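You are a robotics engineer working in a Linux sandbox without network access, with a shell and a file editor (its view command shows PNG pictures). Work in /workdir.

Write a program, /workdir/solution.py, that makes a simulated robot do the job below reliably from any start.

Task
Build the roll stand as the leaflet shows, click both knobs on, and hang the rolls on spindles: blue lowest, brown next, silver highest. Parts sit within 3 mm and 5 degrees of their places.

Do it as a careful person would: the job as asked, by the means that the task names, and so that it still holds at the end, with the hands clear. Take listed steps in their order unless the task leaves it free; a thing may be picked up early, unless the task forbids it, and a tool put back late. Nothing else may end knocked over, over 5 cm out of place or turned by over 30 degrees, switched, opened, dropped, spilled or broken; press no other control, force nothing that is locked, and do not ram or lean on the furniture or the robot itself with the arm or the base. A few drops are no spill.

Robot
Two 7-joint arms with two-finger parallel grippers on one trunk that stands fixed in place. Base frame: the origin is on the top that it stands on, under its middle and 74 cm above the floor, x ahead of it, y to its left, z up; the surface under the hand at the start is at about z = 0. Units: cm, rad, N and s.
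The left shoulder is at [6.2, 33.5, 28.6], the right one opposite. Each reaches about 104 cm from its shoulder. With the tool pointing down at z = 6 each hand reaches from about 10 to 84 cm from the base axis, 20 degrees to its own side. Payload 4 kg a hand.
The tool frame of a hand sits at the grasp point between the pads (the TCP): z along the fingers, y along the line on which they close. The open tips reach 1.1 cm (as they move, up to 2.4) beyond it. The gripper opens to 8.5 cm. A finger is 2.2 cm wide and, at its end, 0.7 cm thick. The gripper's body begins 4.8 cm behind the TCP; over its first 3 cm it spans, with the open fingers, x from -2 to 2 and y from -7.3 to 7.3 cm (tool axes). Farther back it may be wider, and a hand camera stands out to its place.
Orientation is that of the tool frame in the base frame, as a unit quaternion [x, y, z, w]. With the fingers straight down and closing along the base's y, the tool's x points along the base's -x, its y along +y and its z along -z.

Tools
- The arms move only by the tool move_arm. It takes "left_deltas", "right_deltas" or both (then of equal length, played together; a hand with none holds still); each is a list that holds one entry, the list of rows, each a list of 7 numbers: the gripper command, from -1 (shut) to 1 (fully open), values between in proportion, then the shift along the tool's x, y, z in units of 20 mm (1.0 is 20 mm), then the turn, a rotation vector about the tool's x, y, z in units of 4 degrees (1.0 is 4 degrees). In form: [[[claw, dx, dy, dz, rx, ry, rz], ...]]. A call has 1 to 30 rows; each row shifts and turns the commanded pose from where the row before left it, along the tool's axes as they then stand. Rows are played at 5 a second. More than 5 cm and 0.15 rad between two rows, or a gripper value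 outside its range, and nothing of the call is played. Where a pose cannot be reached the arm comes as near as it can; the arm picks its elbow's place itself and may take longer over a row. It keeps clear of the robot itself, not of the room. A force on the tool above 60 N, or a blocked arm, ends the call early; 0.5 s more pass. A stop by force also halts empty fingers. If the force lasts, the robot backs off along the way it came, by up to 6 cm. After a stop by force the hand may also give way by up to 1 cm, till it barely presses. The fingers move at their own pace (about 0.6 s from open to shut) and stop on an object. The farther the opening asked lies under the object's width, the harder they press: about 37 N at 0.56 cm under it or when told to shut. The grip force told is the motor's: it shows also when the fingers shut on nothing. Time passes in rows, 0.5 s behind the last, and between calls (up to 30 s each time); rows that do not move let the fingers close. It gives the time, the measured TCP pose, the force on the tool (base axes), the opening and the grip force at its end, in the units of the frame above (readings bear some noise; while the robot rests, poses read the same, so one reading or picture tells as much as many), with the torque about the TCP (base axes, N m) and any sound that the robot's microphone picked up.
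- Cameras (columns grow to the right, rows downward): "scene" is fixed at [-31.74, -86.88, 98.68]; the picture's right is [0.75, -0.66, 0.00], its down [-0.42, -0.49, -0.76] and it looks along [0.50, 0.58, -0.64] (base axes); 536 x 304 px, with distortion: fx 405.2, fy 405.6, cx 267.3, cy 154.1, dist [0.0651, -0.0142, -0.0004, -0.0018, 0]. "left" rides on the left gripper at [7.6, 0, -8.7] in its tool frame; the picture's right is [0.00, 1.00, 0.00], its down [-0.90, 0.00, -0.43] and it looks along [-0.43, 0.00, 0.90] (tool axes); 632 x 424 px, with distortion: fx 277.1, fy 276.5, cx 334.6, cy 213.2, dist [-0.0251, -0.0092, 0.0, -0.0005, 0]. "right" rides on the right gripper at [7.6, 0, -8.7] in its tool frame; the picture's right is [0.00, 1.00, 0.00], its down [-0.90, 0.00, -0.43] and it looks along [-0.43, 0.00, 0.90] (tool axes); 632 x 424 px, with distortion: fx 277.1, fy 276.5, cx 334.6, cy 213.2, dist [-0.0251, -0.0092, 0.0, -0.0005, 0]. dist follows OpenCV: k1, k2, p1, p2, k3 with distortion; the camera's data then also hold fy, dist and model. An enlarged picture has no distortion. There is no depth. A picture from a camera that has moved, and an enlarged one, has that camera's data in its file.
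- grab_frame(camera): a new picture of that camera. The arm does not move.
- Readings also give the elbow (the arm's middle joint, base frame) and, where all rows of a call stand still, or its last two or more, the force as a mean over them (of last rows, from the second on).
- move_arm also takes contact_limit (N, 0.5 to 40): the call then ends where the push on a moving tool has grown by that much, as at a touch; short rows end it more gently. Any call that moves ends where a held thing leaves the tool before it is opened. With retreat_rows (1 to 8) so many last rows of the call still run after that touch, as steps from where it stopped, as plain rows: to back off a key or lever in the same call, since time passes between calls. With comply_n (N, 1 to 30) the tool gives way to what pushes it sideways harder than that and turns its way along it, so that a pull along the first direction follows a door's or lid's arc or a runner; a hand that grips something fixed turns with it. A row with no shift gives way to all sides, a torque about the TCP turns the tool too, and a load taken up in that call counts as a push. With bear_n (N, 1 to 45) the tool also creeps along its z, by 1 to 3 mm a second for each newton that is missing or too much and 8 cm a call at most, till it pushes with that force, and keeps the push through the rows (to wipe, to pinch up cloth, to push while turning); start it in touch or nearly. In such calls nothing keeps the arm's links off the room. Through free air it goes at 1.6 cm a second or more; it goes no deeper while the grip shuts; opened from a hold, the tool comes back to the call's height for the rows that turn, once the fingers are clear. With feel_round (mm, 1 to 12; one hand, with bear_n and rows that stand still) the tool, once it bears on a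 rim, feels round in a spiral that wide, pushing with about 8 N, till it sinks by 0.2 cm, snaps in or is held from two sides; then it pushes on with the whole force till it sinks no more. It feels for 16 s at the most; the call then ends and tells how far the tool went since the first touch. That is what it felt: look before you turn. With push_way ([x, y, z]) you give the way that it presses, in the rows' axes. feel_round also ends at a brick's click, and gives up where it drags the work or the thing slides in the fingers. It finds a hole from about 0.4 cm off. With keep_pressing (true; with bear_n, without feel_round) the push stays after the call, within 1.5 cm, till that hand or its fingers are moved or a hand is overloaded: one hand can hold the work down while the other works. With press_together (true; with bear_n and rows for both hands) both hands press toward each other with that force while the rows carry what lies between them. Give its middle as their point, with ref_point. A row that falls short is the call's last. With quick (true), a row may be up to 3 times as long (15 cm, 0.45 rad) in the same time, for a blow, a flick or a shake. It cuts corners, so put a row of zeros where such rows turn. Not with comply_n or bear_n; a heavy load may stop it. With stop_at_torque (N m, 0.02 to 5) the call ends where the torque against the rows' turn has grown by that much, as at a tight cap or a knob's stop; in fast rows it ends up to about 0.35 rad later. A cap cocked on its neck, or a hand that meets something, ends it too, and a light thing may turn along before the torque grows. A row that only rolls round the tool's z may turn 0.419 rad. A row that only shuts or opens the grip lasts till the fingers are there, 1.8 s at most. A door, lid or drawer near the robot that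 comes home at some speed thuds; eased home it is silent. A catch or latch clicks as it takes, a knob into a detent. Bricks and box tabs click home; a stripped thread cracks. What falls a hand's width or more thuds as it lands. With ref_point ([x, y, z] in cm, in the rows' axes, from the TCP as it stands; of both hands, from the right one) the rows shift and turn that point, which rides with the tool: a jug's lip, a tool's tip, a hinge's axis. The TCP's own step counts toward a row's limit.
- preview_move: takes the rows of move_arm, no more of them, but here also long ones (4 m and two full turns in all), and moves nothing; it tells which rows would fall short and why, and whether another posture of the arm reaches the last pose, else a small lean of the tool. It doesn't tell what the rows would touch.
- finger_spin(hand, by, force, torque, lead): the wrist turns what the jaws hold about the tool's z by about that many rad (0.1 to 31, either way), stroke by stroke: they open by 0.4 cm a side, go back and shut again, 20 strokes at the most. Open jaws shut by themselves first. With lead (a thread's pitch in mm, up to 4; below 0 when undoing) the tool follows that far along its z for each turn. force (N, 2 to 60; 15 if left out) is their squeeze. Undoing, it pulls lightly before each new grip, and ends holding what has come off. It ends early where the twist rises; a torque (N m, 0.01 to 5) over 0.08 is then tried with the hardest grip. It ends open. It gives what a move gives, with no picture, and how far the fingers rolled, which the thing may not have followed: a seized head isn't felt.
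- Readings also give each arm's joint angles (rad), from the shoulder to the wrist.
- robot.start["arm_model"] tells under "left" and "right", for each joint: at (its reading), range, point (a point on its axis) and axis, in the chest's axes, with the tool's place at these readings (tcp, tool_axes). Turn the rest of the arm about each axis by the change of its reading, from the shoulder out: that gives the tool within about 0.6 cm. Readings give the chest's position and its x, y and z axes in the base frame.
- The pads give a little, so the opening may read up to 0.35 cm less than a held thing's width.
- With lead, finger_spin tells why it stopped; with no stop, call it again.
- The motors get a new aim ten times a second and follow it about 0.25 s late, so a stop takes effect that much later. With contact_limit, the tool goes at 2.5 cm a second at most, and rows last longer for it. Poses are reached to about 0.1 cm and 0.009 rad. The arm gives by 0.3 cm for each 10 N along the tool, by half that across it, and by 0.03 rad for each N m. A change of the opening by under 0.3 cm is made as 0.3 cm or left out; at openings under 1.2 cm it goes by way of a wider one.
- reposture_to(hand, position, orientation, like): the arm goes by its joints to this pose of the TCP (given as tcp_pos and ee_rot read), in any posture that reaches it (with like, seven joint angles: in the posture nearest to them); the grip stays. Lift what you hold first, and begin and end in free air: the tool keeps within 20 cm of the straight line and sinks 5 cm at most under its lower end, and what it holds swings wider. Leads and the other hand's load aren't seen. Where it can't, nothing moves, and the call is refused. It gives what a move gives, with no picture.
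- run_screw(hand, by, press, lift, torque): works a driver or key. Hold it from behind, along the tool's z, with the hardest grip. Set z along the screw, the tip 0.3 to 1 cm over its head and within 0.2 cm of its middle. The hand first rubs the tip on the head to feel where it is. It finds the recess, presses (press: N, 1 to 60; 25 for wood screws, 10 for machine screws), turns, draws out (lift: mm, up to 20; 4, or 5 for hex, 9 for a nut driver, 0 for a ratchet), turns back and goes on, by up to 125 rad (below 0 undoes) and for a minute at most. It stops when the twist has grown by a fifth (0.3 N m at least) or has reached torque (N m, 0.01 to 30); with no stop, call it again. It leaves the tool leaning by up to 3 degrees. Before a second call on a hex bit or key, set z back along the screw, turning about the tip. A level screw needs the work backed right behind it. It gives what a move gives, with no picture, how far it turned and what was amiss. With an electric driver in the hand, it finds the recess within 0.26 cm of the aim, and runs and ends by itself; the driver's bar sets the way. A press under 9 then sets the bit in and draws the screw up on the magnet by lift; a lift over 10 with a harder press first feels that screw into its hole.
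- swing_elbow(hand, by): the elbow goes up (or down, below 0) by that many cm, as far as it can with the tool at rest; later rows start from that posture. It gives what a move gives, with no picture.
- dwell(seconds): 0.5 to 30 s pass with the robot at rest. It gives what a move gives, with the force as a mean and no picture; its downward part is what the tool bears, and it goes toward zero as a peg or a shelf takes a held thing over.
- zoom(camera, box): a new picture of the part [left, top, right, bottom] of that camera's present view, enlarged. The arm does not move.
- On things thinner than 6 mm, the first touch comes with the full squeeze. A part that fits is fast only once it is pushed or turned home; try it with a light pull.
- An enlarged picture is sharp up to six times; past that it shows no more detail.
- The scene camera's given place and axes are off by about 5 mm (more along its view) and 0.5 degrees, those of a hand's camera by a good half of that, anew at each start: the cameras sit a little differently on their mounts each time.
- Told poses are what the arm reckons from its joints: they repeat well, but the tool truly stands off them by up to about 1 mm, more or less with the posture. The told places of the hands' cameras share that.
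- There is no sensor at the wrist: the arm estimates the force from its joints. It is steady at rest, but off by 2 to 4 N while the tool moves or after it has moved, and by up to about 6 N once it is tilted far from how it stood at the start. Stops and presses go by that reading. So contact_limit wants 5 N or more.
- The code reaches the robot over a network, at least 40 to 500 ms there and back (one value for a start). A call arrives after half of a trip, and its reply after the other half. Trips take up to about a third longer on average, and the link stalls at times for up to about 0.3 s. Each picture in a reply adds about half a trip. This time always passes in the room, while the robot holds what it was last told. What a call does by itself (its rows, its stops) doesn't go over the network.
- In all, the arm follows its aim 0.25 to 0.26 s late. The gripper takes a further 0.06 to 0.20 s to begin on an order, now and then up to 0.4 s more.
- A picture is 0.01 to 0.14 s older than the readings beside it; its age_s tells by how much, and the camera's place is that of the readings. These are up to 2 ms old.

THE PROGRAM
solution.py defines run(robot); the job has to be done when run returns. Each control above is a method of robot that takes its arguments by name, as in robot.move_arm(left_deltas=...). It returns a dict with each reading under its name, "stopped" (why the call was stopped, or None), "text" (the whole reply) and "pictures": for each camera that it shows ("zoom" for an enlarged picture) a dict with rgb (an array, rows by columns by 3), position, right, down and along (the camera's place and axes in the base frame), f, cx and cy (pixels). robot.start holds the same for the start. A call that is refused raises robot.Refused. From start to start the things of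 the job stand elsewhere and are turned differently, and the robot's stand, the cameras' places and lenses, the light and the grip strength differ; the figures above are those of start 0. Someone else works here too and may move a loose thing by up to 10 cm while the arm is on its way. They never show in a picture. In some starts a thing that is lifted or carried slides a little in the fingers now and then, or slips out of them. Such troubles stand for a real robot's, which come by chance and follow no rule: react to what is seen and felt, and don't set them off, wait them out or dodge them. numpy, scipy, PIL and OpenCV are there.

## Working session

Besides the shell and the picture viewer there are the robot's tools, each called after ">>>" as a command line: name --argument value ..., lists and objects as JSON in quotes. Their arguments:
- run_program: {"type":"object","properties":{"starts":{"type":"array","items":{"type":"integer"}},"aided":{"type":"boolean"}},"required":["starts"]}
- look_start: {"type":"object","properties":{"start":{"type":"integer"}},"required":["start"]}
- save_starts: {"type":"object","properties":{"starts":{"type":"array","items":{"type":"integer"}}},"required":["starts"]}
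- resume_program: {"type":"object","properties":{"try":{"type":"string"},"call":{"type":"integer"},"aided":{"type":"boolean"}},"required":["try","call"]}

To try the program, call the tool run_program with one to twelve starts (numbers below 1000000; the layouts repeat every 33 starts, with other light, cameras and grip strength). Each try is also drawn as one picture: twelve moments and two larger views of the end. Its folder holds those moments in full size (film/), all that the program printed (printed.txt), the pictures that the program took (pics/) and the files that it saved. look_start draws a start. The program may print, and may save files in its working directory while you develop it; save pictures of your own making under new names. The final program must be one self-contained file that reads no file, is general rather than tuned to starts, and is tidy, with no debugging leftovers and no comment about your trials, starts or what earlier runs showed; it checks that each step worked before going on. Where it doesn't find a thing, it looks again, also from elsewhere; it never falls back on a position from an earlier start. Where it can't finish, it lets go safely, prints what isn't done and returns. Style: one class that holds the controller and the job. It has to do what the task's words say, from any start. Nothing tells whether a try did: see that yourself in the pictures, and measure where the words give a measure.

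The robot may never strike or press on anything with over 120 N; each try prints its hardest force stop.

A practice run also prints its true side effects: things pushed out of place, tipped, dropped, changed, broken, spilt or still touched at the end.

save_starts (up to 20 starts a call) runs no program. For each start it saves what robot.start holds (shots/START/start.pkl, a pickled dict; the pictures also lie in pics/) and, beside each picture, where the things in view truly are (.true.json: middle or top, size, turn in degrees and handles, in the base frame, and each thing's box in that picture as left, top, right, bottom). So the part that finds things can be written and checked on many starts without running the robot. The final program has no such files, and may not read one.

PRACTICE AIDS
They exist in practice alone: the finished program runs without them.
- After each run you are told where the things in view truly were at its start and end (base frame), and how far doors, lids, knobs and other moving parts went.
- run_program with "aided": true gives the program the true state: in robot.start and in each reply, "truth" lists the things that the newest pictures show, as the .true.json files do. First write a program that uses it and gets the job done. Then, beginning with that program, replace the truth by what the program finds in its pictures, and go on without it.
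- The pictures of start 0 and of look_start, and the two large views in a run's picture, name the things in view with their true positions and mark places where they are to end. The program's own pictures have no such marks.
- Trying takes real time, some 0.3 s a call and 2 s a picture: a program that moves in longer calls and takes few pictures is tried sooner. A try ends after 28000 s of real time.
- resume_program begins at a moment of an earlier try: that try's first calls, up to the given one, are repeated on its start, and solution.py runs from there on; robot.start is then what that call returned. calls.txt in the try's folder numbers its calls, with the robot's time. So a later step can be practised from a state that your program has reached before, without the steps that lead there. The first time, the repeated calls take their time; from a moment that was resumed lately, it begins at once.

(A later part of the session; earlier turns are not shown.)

View /workdir/chk42b.png

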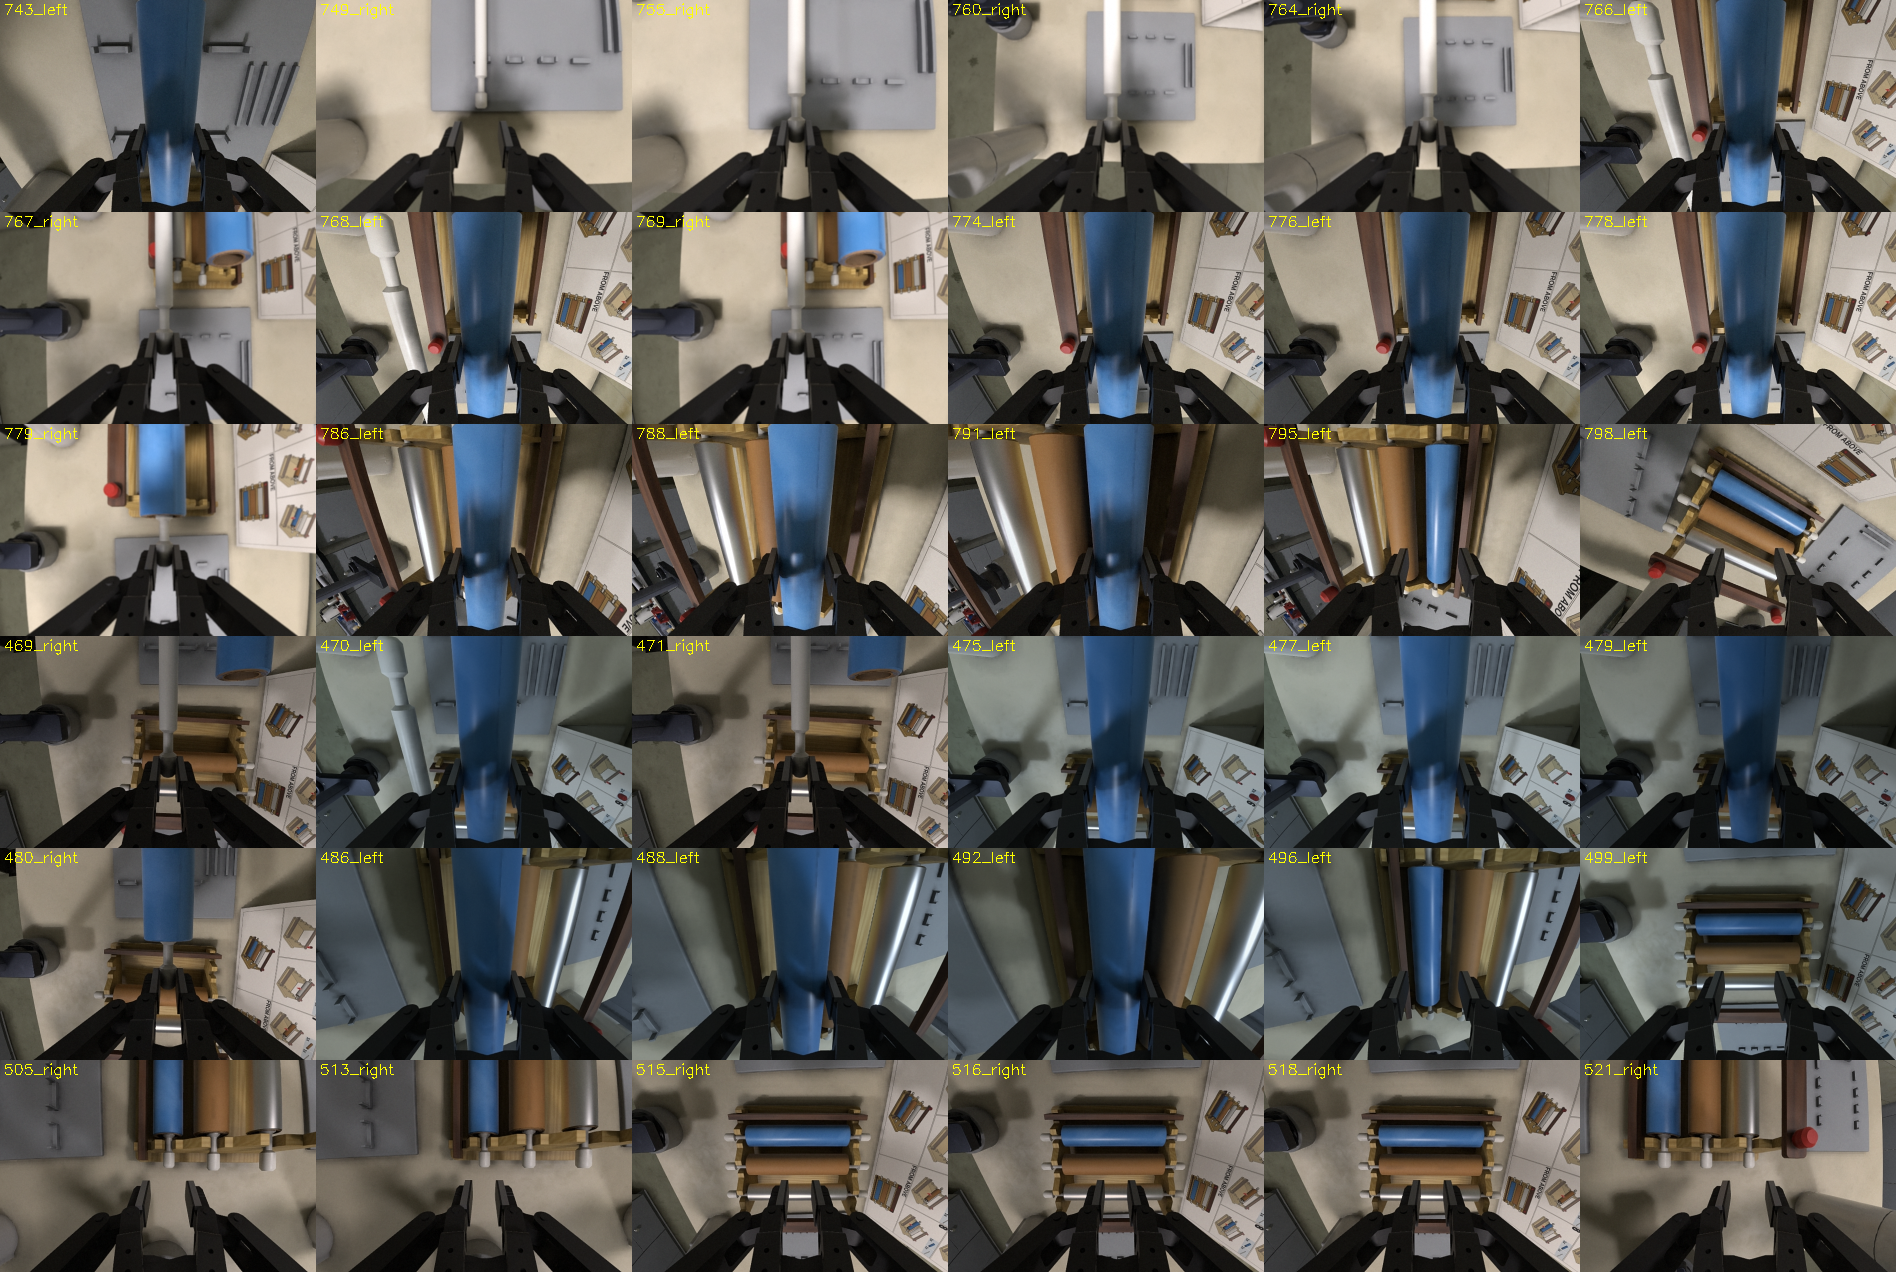

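>>> run_program --starts '[1127,1158,1194,1230,1265,1301]'

```text
start 1127: the program ran to its end; ended at 600 s after 298 calls; force stops 0; side effects: wraps knob is still touched; picture: runs/043_start1127/film.png
truly, at the start (base frame, cm): roll stand base middle [36.6, 13.7, 1.0], turned -96.0 degrees; stepped end panel middle [44.5, 45.0, 8.9], turned -90.0 degrees; stepped end panel middle [49.2, 45.0, 8.9], turned -90.0 degrees; roll spindle middle [28.7, -22.0, 2.6], turned -90.0 degrees; small freezer bag roll middle [32.0, 45.0, 3.8], turned -90.0 degrees; roll spindle middle [33.5, -22.0, 2.6], turned -90.0 degrees; small parchment roll middle [39.3, 45.0, 3.9], turned -90.0 degrees; roll spindle middle [38.3, -22.0, 2.6], turned -90.0 degrees; small foil roll middle [16.8, 50.5, 1.7], turned -89.0 degrees; notched rail middle [48.8, -22.0, 2.5], turned -90.0 degrees; tie bar middle [43.6, -22.0, 2.3], turned -90.0 degrees; stud knob middle [15.1, -19.8, 1.1], turned -119.0 degrees; stud knob middle [15.5, -6.9, 1.1], turned 91.0 degrees; grey draining board middle [36.0, -22.0, 1.2], turned -90.0 degrees; roll stand leaflet middle [62.5, 11.5, 13.3], turned -90.0 degrees; grey draining board middle [36.0, 45.0, 1.8], turned -90.0 degrees
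truly, at the end (base frame, cm): roll stand base middle [36.6, 13.7, 1.0], turned -96.0 degrees; stepped end panel middle [37.9, 25.0, 8.9], turned 174.0 degrees; stepped end panel middle [35.6, 2.5, 8.9], turned 174.0 degrees; roll spindle middle [28.7, -22.0, 2.6], turned -90.0 degrees; small freezer bag roll middle [32.0, 45.0, 3.8], turned -90.0 degrees; roll spindle middle [33.5, -22.0, 2.6], turned -90.0 degrees; small parchment roll middle [39.3, 45.0, 3.9], turned -90.0 degrees; roll spindle middle [38.3, -22.0, 2.6], turned -90.0 degrees; small foil roll middle [16.8, 50.5, 1.7], turned -89.0 degrees; notched rail middle [45.9, 12.8, 4.7], turned 84.0 degrees; tie bar middle [27.5, 14.7, 15.1], turned -96.0 degrees; stud knob middle [34.3, -16.0, 28.1], turned -106.0 degrees; stud knob middle [26.2, 3.6, 16.6], turned 90.0 degrees; grey draining board middle [36.0, -22.0, 1.2], turned -90.0 degrees; roll stand leaflet middle [62.5, 11.5, 13.3], turned -90.0 degrees; grey draining board middle [36.0, 45.0, 1.8], turned -90.0 degrees
Trouble: the knob 1 slipped out of the left hand.
Trouble: there is no place to set down the knob 1.
Trouble: there is no place to set down the knob 1.
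Trouble: there is no place to set down the knob 1.
Trouble: there is no place to set down the knob 1.
Trouble: there is no place to set down the knob 1.
Trouble: there is no place to set down the knob 1.
Trouble: there is no place to set down the knob 1.
Trouble: there is no place to set down the knob 1.
Trouble: there is no place to set down the knob 1.
Trouble: there is no place to set down the knob 1.
Trouble: there is no place to set down the knob 1.
Giving up: the knob could not be put in its place. Not in place: knob, silver, brown, blue.
Trouble: there is no place to set down the knob 1.

start 1158: the program ran to its end; ended at 1097 s after 484 calls; force stops 0; side effects: none; picture: runs/043_start1158/film.png
truly, at the start (base frame, cm): roll stand base middle [32.1, -3.0, 1.0], turned 83.0 degrees; stepped end panel middle [37.4, 34.6, 8.9], turned -87.0 degrees; stepped end panel middle [42.1, 34.8, 8.9], turned -87.0 degrees; roll spindle middle [23.7, -37.0, 2.6], turned -90.0 degrees; small freezer bag roll middle [24.9, 33.9, 3.8], turned -87.0 degrees; roll spindle middle [28.5, -37.0, 2.6], turned -90.0 degrees; small parchment roll middle [32.2, 34.3, 3.9], turned -87.0 degrees; roll spindle middle [33.3, -37.0, 2.6], turned -90.0 degrees; small foil roll middle [10.9, 22.5, 2.5], turned -175.0 degrees; notched rail middle [43.8, -37.0, 2.5], turned -90.0 degrees; tie bar middle [38.6, -37.0, 2.3], turned -90.0 degrees; stud knob middle [4.5, -44.7, 1.1], turned 25.0 degrees; stud knob middle [18.6, -20.5, 1.0], turned -4.0 degrees; roll stand leaflet middle [58.1, -3.5, 13.3], turned -91.0 degrees; grey draining board middle [31.0, -37.0, 1.2], turned -90.0 degrees
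truly, at the end (base frame, cm): roll stand base middle [32.1, -3.0, 1.0], turned 83.0 degrees; stepped end panel middle [33.4, 8.2, 8.9], turned 173.0 degrees; stepped end panel middle [30.8, -14.2, 8.9], turned 173.0 degrees; roll spindle middle [37.5, -3.6, 6.3], turned -96.0 degrees; small freezer bag roll middle [37.7, -3.7, 5.7], turned -97.0 degrees; roll spindle middle [32.1, -3.0, 8.3], turned 83.0 degrees; small parchment roll middle [32.0, -2.9, 7.7], turned 83.0 degrees; roll spindle middle [26.6, -2.3, 10.3], turned -97.0 degrees; small foil roll middle [26.6, -2.3, 9.7], turned 83.0 degrees; notched rail middle [41.2, -4.0, 4.7], turned -97.0 degrees; tie bar middle [22.8, -1.9, 15.1], turned -96.0 degrees; stud knob middle [24.1, 9.4, 16.6], turned 18.0 degrees; stud knob middle [21.4, -13.1, 16.6], turned 98.0 degrees; roll stand leaflet middle [59.2, -3.4, 13.3], turned -93.0 degrees; grey draining board middle [28.9, 34.1, 1.8], turned -87.0 degrees; grey draining board middle [31.0, -37.0, 1.2], turned -90.0 degrees
Trouble: the spindle does not go into the roll.
The stand is built and the three rolls hang on it.

start 1194: the program ran to its end; ended at 1087 s after 509 calls; force stops 0; side effects: none; picture: runs/043_start1194/film.png
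truly, at the start (base frame, cm): roll stand base middle [28.6, 21.6, 1.0], turned -6.0 degrees; stepped end panel middle [43.9, 56.7, 8.9], turned -90.0 degrees; stepped end panel middle [48.6, 56.7, 8.9], turned -90.0 degrees; roll spindle middle [28.7, -12.0, 2.6], turned -90.0 degrees; small freezer bag roll middle [31.6, 48.3, 3.7], turned -88.0 degrees; roll spindle middle [33.5, -12.0, 2.6], turned -90.0 degrees; small parchment roll middle [38.7, 56.6, 3.9], turned -90.0 degrees; roll spindle middle [38.3, -12.0, 2.6], turned -90.0 degrees; small foil roll middle [14.6, 47.4, 1.7], turned 101.0 degrees; notched rail middle [48.8, -12.0, 2.5], turned -90.0 degrees; tie bar middle [43.6, -12.0, 2.3], turned -90.0 degrees; stud knob middle [15.2, -14.5, 1.1], turned -178.0 degrees; stud knob middle [7.4, -17.1, 1.1], turned -9.0 degrees; grey draining board middle [36.0, -12.0, 1.2], turned -90.0 degrees; roll stand leaflet middle [63.0, 20.8, 13.3], turned -90.0 degrees; grey draining board middle [35.4, 56.6, 1.8], turned -90.0 degrees
truly, at the end (base frame, cm): roll stand base middle [28.6, 21.6, 1.0], turned -6.0 degrees; stepped end panel middle [17.4, 22.8, 8.9], turned -96.0 degrees; stepped end panel middle [39.9, 20.3, 8.9], turned -96.0 degrees; roll spindle middle [29.2, 27.0, 6.3], turned -7.0 degrees; small freezer bag roll middle [29.2, 27.0, 5.7], turned -7.0 degrees; roll spindle middle [28.0, 16.0, 10.3], turned -7.0 degrees; small parchment roll middle [28.6, 21.4, 7.7], turned -6.0 degrees; roll spindle middle [28.5, 21.5, 8.3], turned -6.0 degrees; small foil roll middle [28.2, 16.0, 9.7], turned 173.0 degrees; notched rail middle [29.6, 30.7, 4.7], turned 174.0 degrees; tie bar middle [27.6, 12.3, 15.1], turned -6.0 degrees; stud knob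 middle [38.9, 10.9, 16.6], turned 176.0 degrees; stud knob middle [16.4, 13.5, 16.6], turned -17.0 degrees; grey draining board middle [36.0, -12.0, 1.2], turned -90.0 degrees; roll stand leaflet middle [63.0, 20.8, 13.3], turned -90.0 degrees; grey draining board middle [35.7, 56.8, 1.8], turned -89.0 degrees
Trouble: the left hand has no proper hold on the blue (4.56).
Trouble: the left hand has no proper hold on the blue (4.64).
Trouble: the left hand has no proper hold on the blue (5.17).
The stand is built and the three rolls hang on it.

start 1230: the program ran to its end; ended at 825 s after 427 calls; force stops 0; side effects: none; picture: runs/043_start1230/film.png
truly, at the start (base frame, cm): roll stand base middle [31.7, -10.0, 1.0], turned 173.0 degrees; stepped end panel middle [38.0, 23.1, 8.9], turned -86.0 degrees; stepped end panel middle [42.7, 23.4, 8.9], turned -86.0 degrees; roll spindle middle [28.7, -42.0, 2.6], turned -90.0 degrees; small freezer bag roll middle [25.5, 22.3, 3.8], turned -86.0 degrees; roll spindle middle [33.5, -42.0, 2.6], turned -90.0 degrees; small parchment roll middle [32.8, 22.8, 3.9], turned -86.0 degrees; roll spindle middle [38.3, -42.0, 2.6], turned -90.0 degrees; small foil roll middle [10.0, 20.6, 2.4], turned 18.0 degrees; notched rail middle [48.8, -42.0, 2.5], turned -90.0 degrees; tie bar middle [43.6, -42.0, 2.3], turned -90.0 degrees; stud knob middle [14.1, -38.1, 1.1], turned -1.0 degrees; stud knob middle [24.7, -27.6, 2.1], turned 131.0 degrees; grey draining board middle [36.0, -42.0, 1.2], turned -90.0 degrees; roll stand leaflet middle [62.7, -5.7, 13.3], turned -90.0 degrees; grey draining board middle [29.5, 22.6, 1.8], turned -86.0 degrees
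truly, at the end (base frame, cm): roll stand base middle [31.7, -10.0, 1.0], turned 173.0 degrees; stepped end panel middle [42.9, -11.4, 8.9], turned -97.0 degrees; stepped end panel middle [20.5, -8.6, 8.9], turned -97.0 degrees; roll spindle middle [32.4, -4.4, 6.3], turned 173.0 degrees; small freezer bag roll middle [32.4, -4.5, 5.7], turned 173.0 degrees; roll spindle middle [31.6, -10.0, 8.3], turned -7.0 degrees; small parchment roll middle [31.7, -10.2, 7.7], turned -7.0 degrees; roll spindle middle [31.0, -15.5, 10.3], turned -7.0 degrees; small foil roll middle [30.9, -15.3, 9.7], turned 173.0 degrees; notched rail middle [32.8, -0.8, 4.7], turned -7.0 degrees; tie bar middle [30.6, -19.2, 15.1], turned -7.0 degrees; stud knob middle [19.4, -17.9, 16.6], turned -9.0 degrees; stud knob middle [41.8, -20.7, 16.6], turned 124.0 degrees; grey draining board middle [36.0, -42.0, 1.2], turned -90.0 degrees; roll stand leaflet middle [62.7, -5.7, 13.3], turned -90.0 degrees; grey draining board middle [29.5, 22.6, 1.8], turned -86.0 degrees
Trouble: the knob 1 cannot be put in as it was held.
The stand is built and the three rolls hang on it.

start 1265: the program ran to its end; ended at 1078 s after 517 calls; force stops 0; side effects: none; picture: runs/043_start1265/film.png
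truly, at the start (base frame, cm): roll stand base middle [32.9, 11.3, 1.0], turned -1.0 degrees; stepped end panel middle [41.1, 48.4, 8.9], turned -93.0 degrees; stepped end panel middle [45.8, 48.1, 8.9], turned -93.0 degrees; roll spindle middle [28.7, -22.0, 2.6], turned -90.0 degrees; small freezer bag roll middle [28.6, 49.1, 3.8], turned -93.0 degrees; roll spindle middle [33.5, -22.0, 2.6], turned -90.0 degrees; small parchment roll middle [35.9, 48.7, 3.9], turned -93.0 degrees; roll spindle middle [38.3, -22.0, 2.6], turned -90.0 degrees; small foil roll middle [17.2, 36.6, 2.7], turned -71.0 degrees; notched rail middle [48.8, -22.0, 2.5], turned -90.0 degrees; tie bar middle [43.6, -22.0, 2.3], turned -90.0 degrees; stud knob middle [10.5, -8.5, 1.1], turned 144.0 degrees; stud knob middle [8.3, -16.1, 1.1], turned -36.0 degrees; roll stand leaflet middle [62.7, 9.3, 13.3], turned -90.0 degrees; grey draining board middle [36.0, -22.0, 1.2], turned -90.0 degrees; grey draining board middle [32.6, 48.9, 1.8], turned -93.0 degrees
truly, at the end (base frame, cm): roll stand base middle [33.0, 11.3, 1.0], turned -1.0 degrees; stepped end panel middle [21.7, 11.4, 8.9], turned -91.0 degrees; stepped end panel middle [44.2, 11.2, 8.9], turned -91.0 degrees; roll spindle middle [33.0, 16.7, 6.3], turned 180.0 degrees; small freezer bag roll middle [33.0, 16.6, 5.7], turned 180.0 degrees; roll spindle middle [32.9, 11.3, 8.3], turned 0.0 degrees; small parchment roll middle [33.0, 11.2, 7.7], turned -1.0 degrees; roll spindle middle [32.9, 5.7, 10.3], turned 180.0 degrees; small foil roll middle [32.9, 5.7, 9.7], turned 179.0 degrees; notched rail middle [33.1, 20.5, 4.7], turned 0.0 degrees; tie bar middle [32.7, 2.0, 15.1], turned 0.0 degrees; stud knob middle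 [44.1, 1.8, 16.6], turned 144.0 degrees; stud knob middle [21.5, 2.0, 16.6], turned -39.0 degrees; grey draining board middle [36.0, -22.0, 1.2], turned -90.0 degrees; roll stand leaflet middle [62.7, 9.3, 13.3], turned -90.0 degrees; grey draining board middle [32.6, 48.9, 1.8], turned -93.0 degrees
Trouble: the panel 1 does not go in.
Trouble: the panel 1 slipped out of the left hand.
Trouble: the rail slipped out of the right hand.
The stand is built and the three rolls hang on it.

start 1301: the program ran to its end; ended at 999 s after 460 calls; force stops 0; side effects: none; picture: runs/043_start1301/film.png
truly, at the start (base frame, cm): roll stand base middle [36.6, 19.7, 1.0], turned -6.0 degrees; stepped end panel middle [41.4, 53.2, 8.9], turned -99.0 degrees; stepped end panel middle [46.0, 52.4, 8.9], turned -99.0 degrees; roll spindle middle [28.7, -12.0, 2.6], turned -90.0 degrees; small freezer bag roll middle [29.0, 55.1, 3.8], turned -99.0 degrees; roll spindle middle [33.5, -12.0, 2.6], turned -90.0 degrees; small parchment roll middle [36.3, 54.0, 3.9], turned -99.0 degrees; roll spindle middle [38.3, -12.0, 2.6], turned -90.0 degrees; small foil roll middle [12.4, 54.3, 2.3], turned -63.0 degrees; notched rail middle [48.8, -12.0, 2.5], turned -90.0 degrees; tie bar middle [43.6, -12.0, 2.3], turned -90.0 degrees; stud knob middle [18.9, -18.0, 1.0], turned -85.0 degrees; stud knob middle [23.4, -11.3, 2.1], turned -111.0 degrees; roll stand leaflet middle [62.5, 21.5, 13.3], turned -90.0 degrees; grey draining board middle [36.0, -12.0, 1.2], turned -90.0 degrees; grey draining board middle [33.0, 54.5, 1.8], turned -99.0 degrees
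truly, at the end (base frame, cm): roll stand base middle [36.9, 19.8, 1.0], turned -5.0 degrees; stepped end panel middle [48.1, 18.7, 8.9], turned -95.0 degrees; stepped end panel middle [25.6, 20.9, 8.9], turned -95.0 degrees; roll spindle middle [37.3, 25.2, 6.3], turned -6.0 degrees; small freezer bag roll middle [37.4, 25.2, 5.7], turned -5.0 degrees; roll spindle middle [36.8, 19.8, 8.3], turned -6.0 degrees; small parchment roll middle [36.9, 19.7, 7.7], turned -6.0 degrees; roll spindle middle [36.3, 14.3, 10.3], turned -6.0 degrees; small foil roll middle [36.4, 14.3, 9.7], turned 175.0 degrees; notched rail middle [37.7, 29.0, 4.7], turned 174.0 degrees; tie bar middle [36.0, 10.5, 15.1], turned -6.0 degrees; stud knob middle [47.3, 9.3, 16.6], turned -86.0 degrees; stud knob middle [24.7, 11.5, 16.6], turned -114.0 degrees; roll stand leaflet middle [62.5, 21.5, 13.3], turned -90.0 degrees; grey draining board middle [33.0, 54.5, 1.8], turned -99.0 degrees; grey draining board middle [36.0, -12.0, 1.2], turned -90.0 degrees
The stand is built and the three rolls hang on it.
```

```bash
cd /workdir && cat > ends5.txt <<'EOF'
1158|32.1 -3.0 83|p 33.4 8.2 8.9 173;p 30.8 -14.2 8.9 173;s 37.5 -3.6 6.3 -96;U 37.7 -3.7 5.7 -97;s 32.1 -3.0 8.3 83;B 32.0 -2.9 7.7 83;s 26.6 -2.3 10.3 -97;F 26.6 -2.3 9.7 83;r 41.2 -4.0 4.7 -97;t 22.8 -1.9 15.1 -96;k 24.1 9.4 16.6 0;k 21.4 -13.1 16.6 0
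1194|28.6 21.6 -6|p 17.4 22.8 8.9 -96;p 39.9 20.3 8.9 -96;s 29.2 27.0 6.3 -7;U 29.2 27.0 5.7 -7;s 28.0 16.0 10.3 -7;B 28.6 21.4 7.7 -6;s 28.5 21.5 8.3 -6;F 28.2 16.0 9.7 173;r 29.6 30.7 4.7 174;t 27.6 12.3 15.1 -6;k 38.9 10.9 16.6 0;k 16.4 13.5 16.6 0
1230|31.7 -10.0 173|p 42.9 -11.4 8.9 -97;p 20.5 -8.6 8.9 -97;s 32.4 -4.4 6.3 173;U 32.4 -4.5 5.7 173;s 31.6 -10.0 8.3 -7;B 31.7 -10.2 7.7 -7;s 31.0 -15.5 10.3 -7;F 30.9 -15.3 9.7 173;r 32.8 -0.8 4.7 -7;t 30.6 -19.2 15.1 -7;k 19.4 -17.9 16.6 0;k 41.8 -20.7 16.6 0
1265|33.0 11.3 -1|p 21.7 11.4 8.9 -91;p 44.2 11.2 8.9 -91;s 33.0 16.7 6.3 180;U 33.0 16.6 5.7 180;s 32.9 11.3 8.3 0;B 33.0 11.2 7.7 -1;s 32.9 5.7 10.3 180;F 32.9 5.7 9.7 179;r 33.1 20.5 4.7 0;t 32.7 2.0 15.1 0;k 44.1 1.8 16.6 0;k 21.5 2.0 16.6 0
1301|36.9 19.8 -5|p 48.1 18.7 8.9 -95;p 25.6 20.9 8.9 -95;s 37.3 25.2 6.3 -6;U 37.4 25.2 5.7 -5;s 36.8 19.8 8.3 -6;B 36.9 19.7 7.7 -6;s 36.3 14.3 10.3 -6;F 36.4 14.3 9.7 175;r 37.7 29.0 4.7 174;t 36.0 10.5 15.1 -6;k 47.3 9.3 16.6 0;k 24.7 11.5 16.6 0
EOF
python3 meas.py < ends5.txt; awk '$2>380' runs/043_start1127/calls.txt | awk '{printf "%s:%s:%s ", $1,$2,$4}'; ls runs/043_start1127/pics | grep png | tail -50 | tr '\n' ' '; grep -n "def holds" -A48 solution.py; grep -n "KNOB_SPOTS =\|KNOB_LEVELS =\|def upright\|def hanging" -A3 solution.py
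```

```text
1158 worst 1.7 mm, 1 deg | p0.2 p0.2 s0.9 U1.5 s0.5 B1.4 s0.9 F0.8 r0.9 t0.7 k1.2 k1.7
1194 worst 2.5 mm, 1 deg | p0.6 p0.9 s0.8 U0.7 s1.4 B2.0 s1.5 F2.5 r0.7 t0.6 k2.3 k1.2
1230 worst 2.0 mm, 0 deg | p0.1 p0.1 s1.5 U0.5 s1.1 B2.0 s0.7 F2.0 r1.0 t0.6 k1.0 k0.8
1265 worst 2.2 mm, 1 deg | p0.0 p1.0 s1.2 U2.1 s1.1 B1.0 s1.2 F1.1 r0.5 t2.2 k1.6 k1.6
1301 worst 1.6 mm, 1 deg | p0.5 p0.5 s1.6 U0.8 s1.1 B1.0 s0.9 F0.5 r1.2 t0.4 k1.6 k1.5
186:381.0:move_arm 187:381.1:grab_frame 188:389.9:move_arm 189:391.8:reposture_to 190:393.5:reposture_to 191:393.6:grab_frame 192:395.4:move_arm 193:399.0:move_arm 194:399.1:grab_frame 195:413.8:move_arm 196:418.8:move_arm 197:424.6:move_arm 198:430.2:move_arm 199:430.2:grab_frame 200:431.3:move_arm 201:434.1:move_arm 202:435.2:move_arm 203:436.6:move_arm 204:437.8:move_arm 205:437.8:grab_frame 206:440.3:move_arm 207:443.6:move_arm 208:445.4:move_arm 209:448.4:move_arm 210:451.4:move_arm 211:451.4:grab_frame 212:451.6:grab_frame 213:456.5:move_arm 214:456.6:grab_frame 215:460.3:move_arm 216:460.3:grab_frame 217:462.8:move_arm 218:463.6:move_arm 219:466.2:move_arm 220:466.3:grab_frame 221:466.4:grab_frame 222:471.6:move_arm 223:471.6:grab_frame 224:475.4:move_arm 225:475.4:grab_frame 226:478.0:move_arm 227:478.8:move_arm 228:481.6:move_arm 229:481.7:grab_frame 230:481.8:grab_frame 231:486.2:move_arm 232:486.3:grab_frame 233:490.0:move_arm 234:490.0:grab_frame 235:492.4:move_arm 236:493.2:move_arm 237:496.5:move_arm 238:496.5:grab_frame 239:496.6:grab_frame 240:502.0:move_arm 241:502.0:grab_frame 242:505.7:move_arm 243:505.8:grab_frame 244:508.2:move_arm 245:509.0:move_arm 246:511.7:move_arm 247:511.8:grab_frame 248:511.9:grab_frame 249:517.2:move_arm 250:517.3:grab_frame 251:521.0:move_arm 252:521.0:grab_frame 253:523.8:move_arm 254:524.8:move_arm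 255:527.4:move_arm 256:527.4:grab_frame 257:527.5:grab_frame 258:532.3:move_arm 259:532.3:grab_frame 260:536.0:move_arm 261:536.0:grab_frame 262:538.7:move_arm 263:539.5:move_arm 264:542.7:move_arm 265:542.8:grab_frame 266:542.9:grab_frame 267:548.2:move_arm 268:548.2:grab_frame 269:552.0:move_arm 270:552.0:grab_frame 271:554.9:move_arm 272:555.7:move_arm 273:558.3:move_arm 274:558.4:grab_frame 275:558.5:grab_frame 276:563.3:move_arm 277:563.4:grab_frame 278:567.1:move_arm 279:567.1:grab_frame 280:569.6:move_arm 281:570.4:move_arm 282:573.6:move_arm 283:573.6:grab_frame 284:573.7:grab_frame 285:579.2:move_arm 286:579.2:grab_frame 287:583.0:move_arm 288:583.0:grab_frame 289:585.8:move_arm 290:586.6:move_arm 291:589.3:move_arm 292:589.3:grab_frame 293:589.4:grab_frame 294:594.0:move_arm 295:594.0:grab_frame 296:597.7:move_arm 297:597.8:grab_frame 298:600.5:move_arm 197_left.png 203_left.png 210_left.png 212_left.png 214_left.png 216_left.png 221_left.png 224_left.png 230_right.png 237_right.png 243_right.png 244_left.png 246_left.png 249_left.png 253_right.png 254_left.png 256_left.png 258_left.png 262_right.png 263_left.png 266_left.png 268_left.png 272_right.png 273_left.png 275_left.png 277_left.png 281_right.png 282_left.png 285_left.png 287_left.png 291_right.png 292_left.png 294_left.png 296_left.png 301_right.png 302_left.png 304_left.png 306_left.png 310_right.png 311_left.png 313_left.png 315_left.png 320_right.png 321_left.png 323_left.png 325_left.png 329_right.png 330_left.png 332_left.png 334_left.png 454:def holds(kind):
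455-    """The ways to hold a kind of part, the best first; the camera is mostly on the side of the nearer end."""
456-    some, many = (0, 15, -15), (0, 15, -15, 30, -30, 45, -45)
457-    if kind == "panel":
458-        found = [hold for side, cost in ((-1, 0.0), (1, 0.3)) for depth, more in ((5.8, 0.0), (6.5, 0.5))
459-                 for hold in pinches(kind, (2.4, depth, 0), -Y, side * Z, many[:5], 1.8, cost + more)]
460-    elif kind == "rail":
461-        found = pinches(kind, (4.5, -0.1, 0), -Y, Z, many, 2.0) + pinches(kind, (4.5, 0.3, 0), -Y, Z, many, 2.0, 0.5)
462-    elif kind == "tie":
463-        found = pinches(kind, (4.5, 0, -0.8), -Z, -Y, many, 1.6) + pinches(kind, (4.5, 0, -0.25), -Z, -Y, many, 1.6, 0.8)
464-    elif kind == "knob":
465-        found = [hold for tips, cost in ((-0.6, 0.0), (-0.25, 0.7))
466-                 for hold in pinches(kind, (tips, 0, 0), -X, Y, many, 2.0, cost)]
467-        for side, (degrees, x, z, cost, clearance) in itertools.product((1, -1), TURNING_HOLDS):
468-            pose = shift(x, 0, side * z) @ turn(Y, side * degrees - 90) @ shift(z=-tip_depth(KNOB_WIDTH))
469-            found.append(new_hold(cost, pose, KNOB_WIDTH, clearance))
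470-    elif kind == "spindle":
471-        found = [hold for x, tips, pitch, cost in SPINDLE_HOLDS for hold in pinches(kind, (x, 0, tips), -Z, -Y, [pitch], 1.8, cost)]
472-    else:
473-        found = [hold for tips, cost in ((-1.4, 0.0), (-0.9, 0.7), (-0.5, 1.8)) for hold in pinches(kind, (0, 0, tips), -Z, -Y, some, 1.6, cost)]
474-        found += [hold for x in (0, 1.2, -1.2, 2.3, -2.3, 3.5, -3.5)
475-                  for hold in pinches(kind, (x, 0, -0.8), -Z, -Y, some, 1.0, 1.8 + 1.4 * abs(x))]
476-    return sorted(found, key=lambda hold: hold.cost)
477-
478-
479-@lru_cache(maxsize=None)
480-def makeshifts(kind):
481-    """All ways to take a part that has fallen, also those from which the other hand has to take it over."""
482-    if kind == "knob":
483-        return []
484-    if kind == "panel":
485-        grips = [((x, y, 0.3 * face), face * Z, across, width, cost) for face in (1, -1)
486-                 for x, y, across, width, cost in ((-5.3, 2.4, Y, 6.8, 0.0), (9.4, 11.2, X, 2.2, 2.0))]
487-        grips += [((x, y, 0), way, Z, 1.2, 1.0) for x, y, way in ((-8, 1.7, X), (8, 3, -X), (0, 1.5, Y), (-7, 2.5, -Y))]
488-    elif kind in ("rail", "tie"):
489-        grips = [((x, 0, 0.25 * face), face * Z, Y, {"rail": 3.0, "tie": 2.8}[kind], abs(x - 4) / 4) for face in (1, -1) for x in (4, 0, 8.5)]
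490-        grips += [((x, 0.2 * edge, 0), edge * Y, Z, 1.0, abs(x - 4) / 4) for edge in (1, -1) for x in (4, 0, 8)]
491-    else:
492-        grips = [((x, 0, -0.5), -Z, Y, SHAPES[kind].width, x / 4) for x in (0, 4, 7.5)]
493-    found = [hold for (tips, way, across, width, cost), side, (clearance, more) in itertools.product(grips, (1, -1), ((1.6, 4), (0.7, 7)))
494-             for hold in pinches(kind, tips, way, side * across, (0, 25, -25), clearance, cost + more, width)]
495-    return sorted(found + holds(kind), key=lambda hold: hold.cost)
496-
497-
498-def easiest(choices):
499-    return min(choices, key=lambda choice: choice[0], default=(np.inf, None, None))
500-
501-
502-def twins(kind, pose):
107:def upright(pose):
108-    """Whether the x axis, which is a knob's way from bore to top, points up."""
109-    return pose[2, 0] > 0.8
110-
--
298:KNOB_LEVELS = KNOB_HEIGHT / 2 + np.array([0, 1, BASE_TOP, BASE_TOP + POST_TOP + 1])
299-
300-PANEL_OUTLINE = ([(-10.5, 0), (-6, 0), (-6, -0.8), (-5.8, -1), (5.8, -1), (6, -0.8), (6, 0), (10.5, 0),
301-                  (10.5, POST_TOP), (8.3, POST_TOP), (8.3, 9.8)]
--
368:KNOB_SPOTS = [(x, y, KNOB_LEVELS[2]) for x, y in ((0, 0), (0, 4), (0, -4), (4, 0), (-4, 0))]
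369-
370-# How far a load may have slid in the fingers: along the tool's x and z, and about its y.
371-SLIDES = [shift(x, 0, z) @ turn(Y, pitch) for x, z in ((0, 0), (0, 0.8), (0, 1.6), (-1, 0.3), (1, 0.3))
--
1082:    def hanging(self, hand):
1083-        """The tool pointing down, or with a roll as much aslant as keeps that level."""
1084-        grips = [part.grip for part in self.holds[hand] if part.kind in SEATS]
1085-        return DOWN @ turn(Y, sum(np.degrees(np.arctan(grip[2, 0] / grip[0, 0])) for grip in grips))
```

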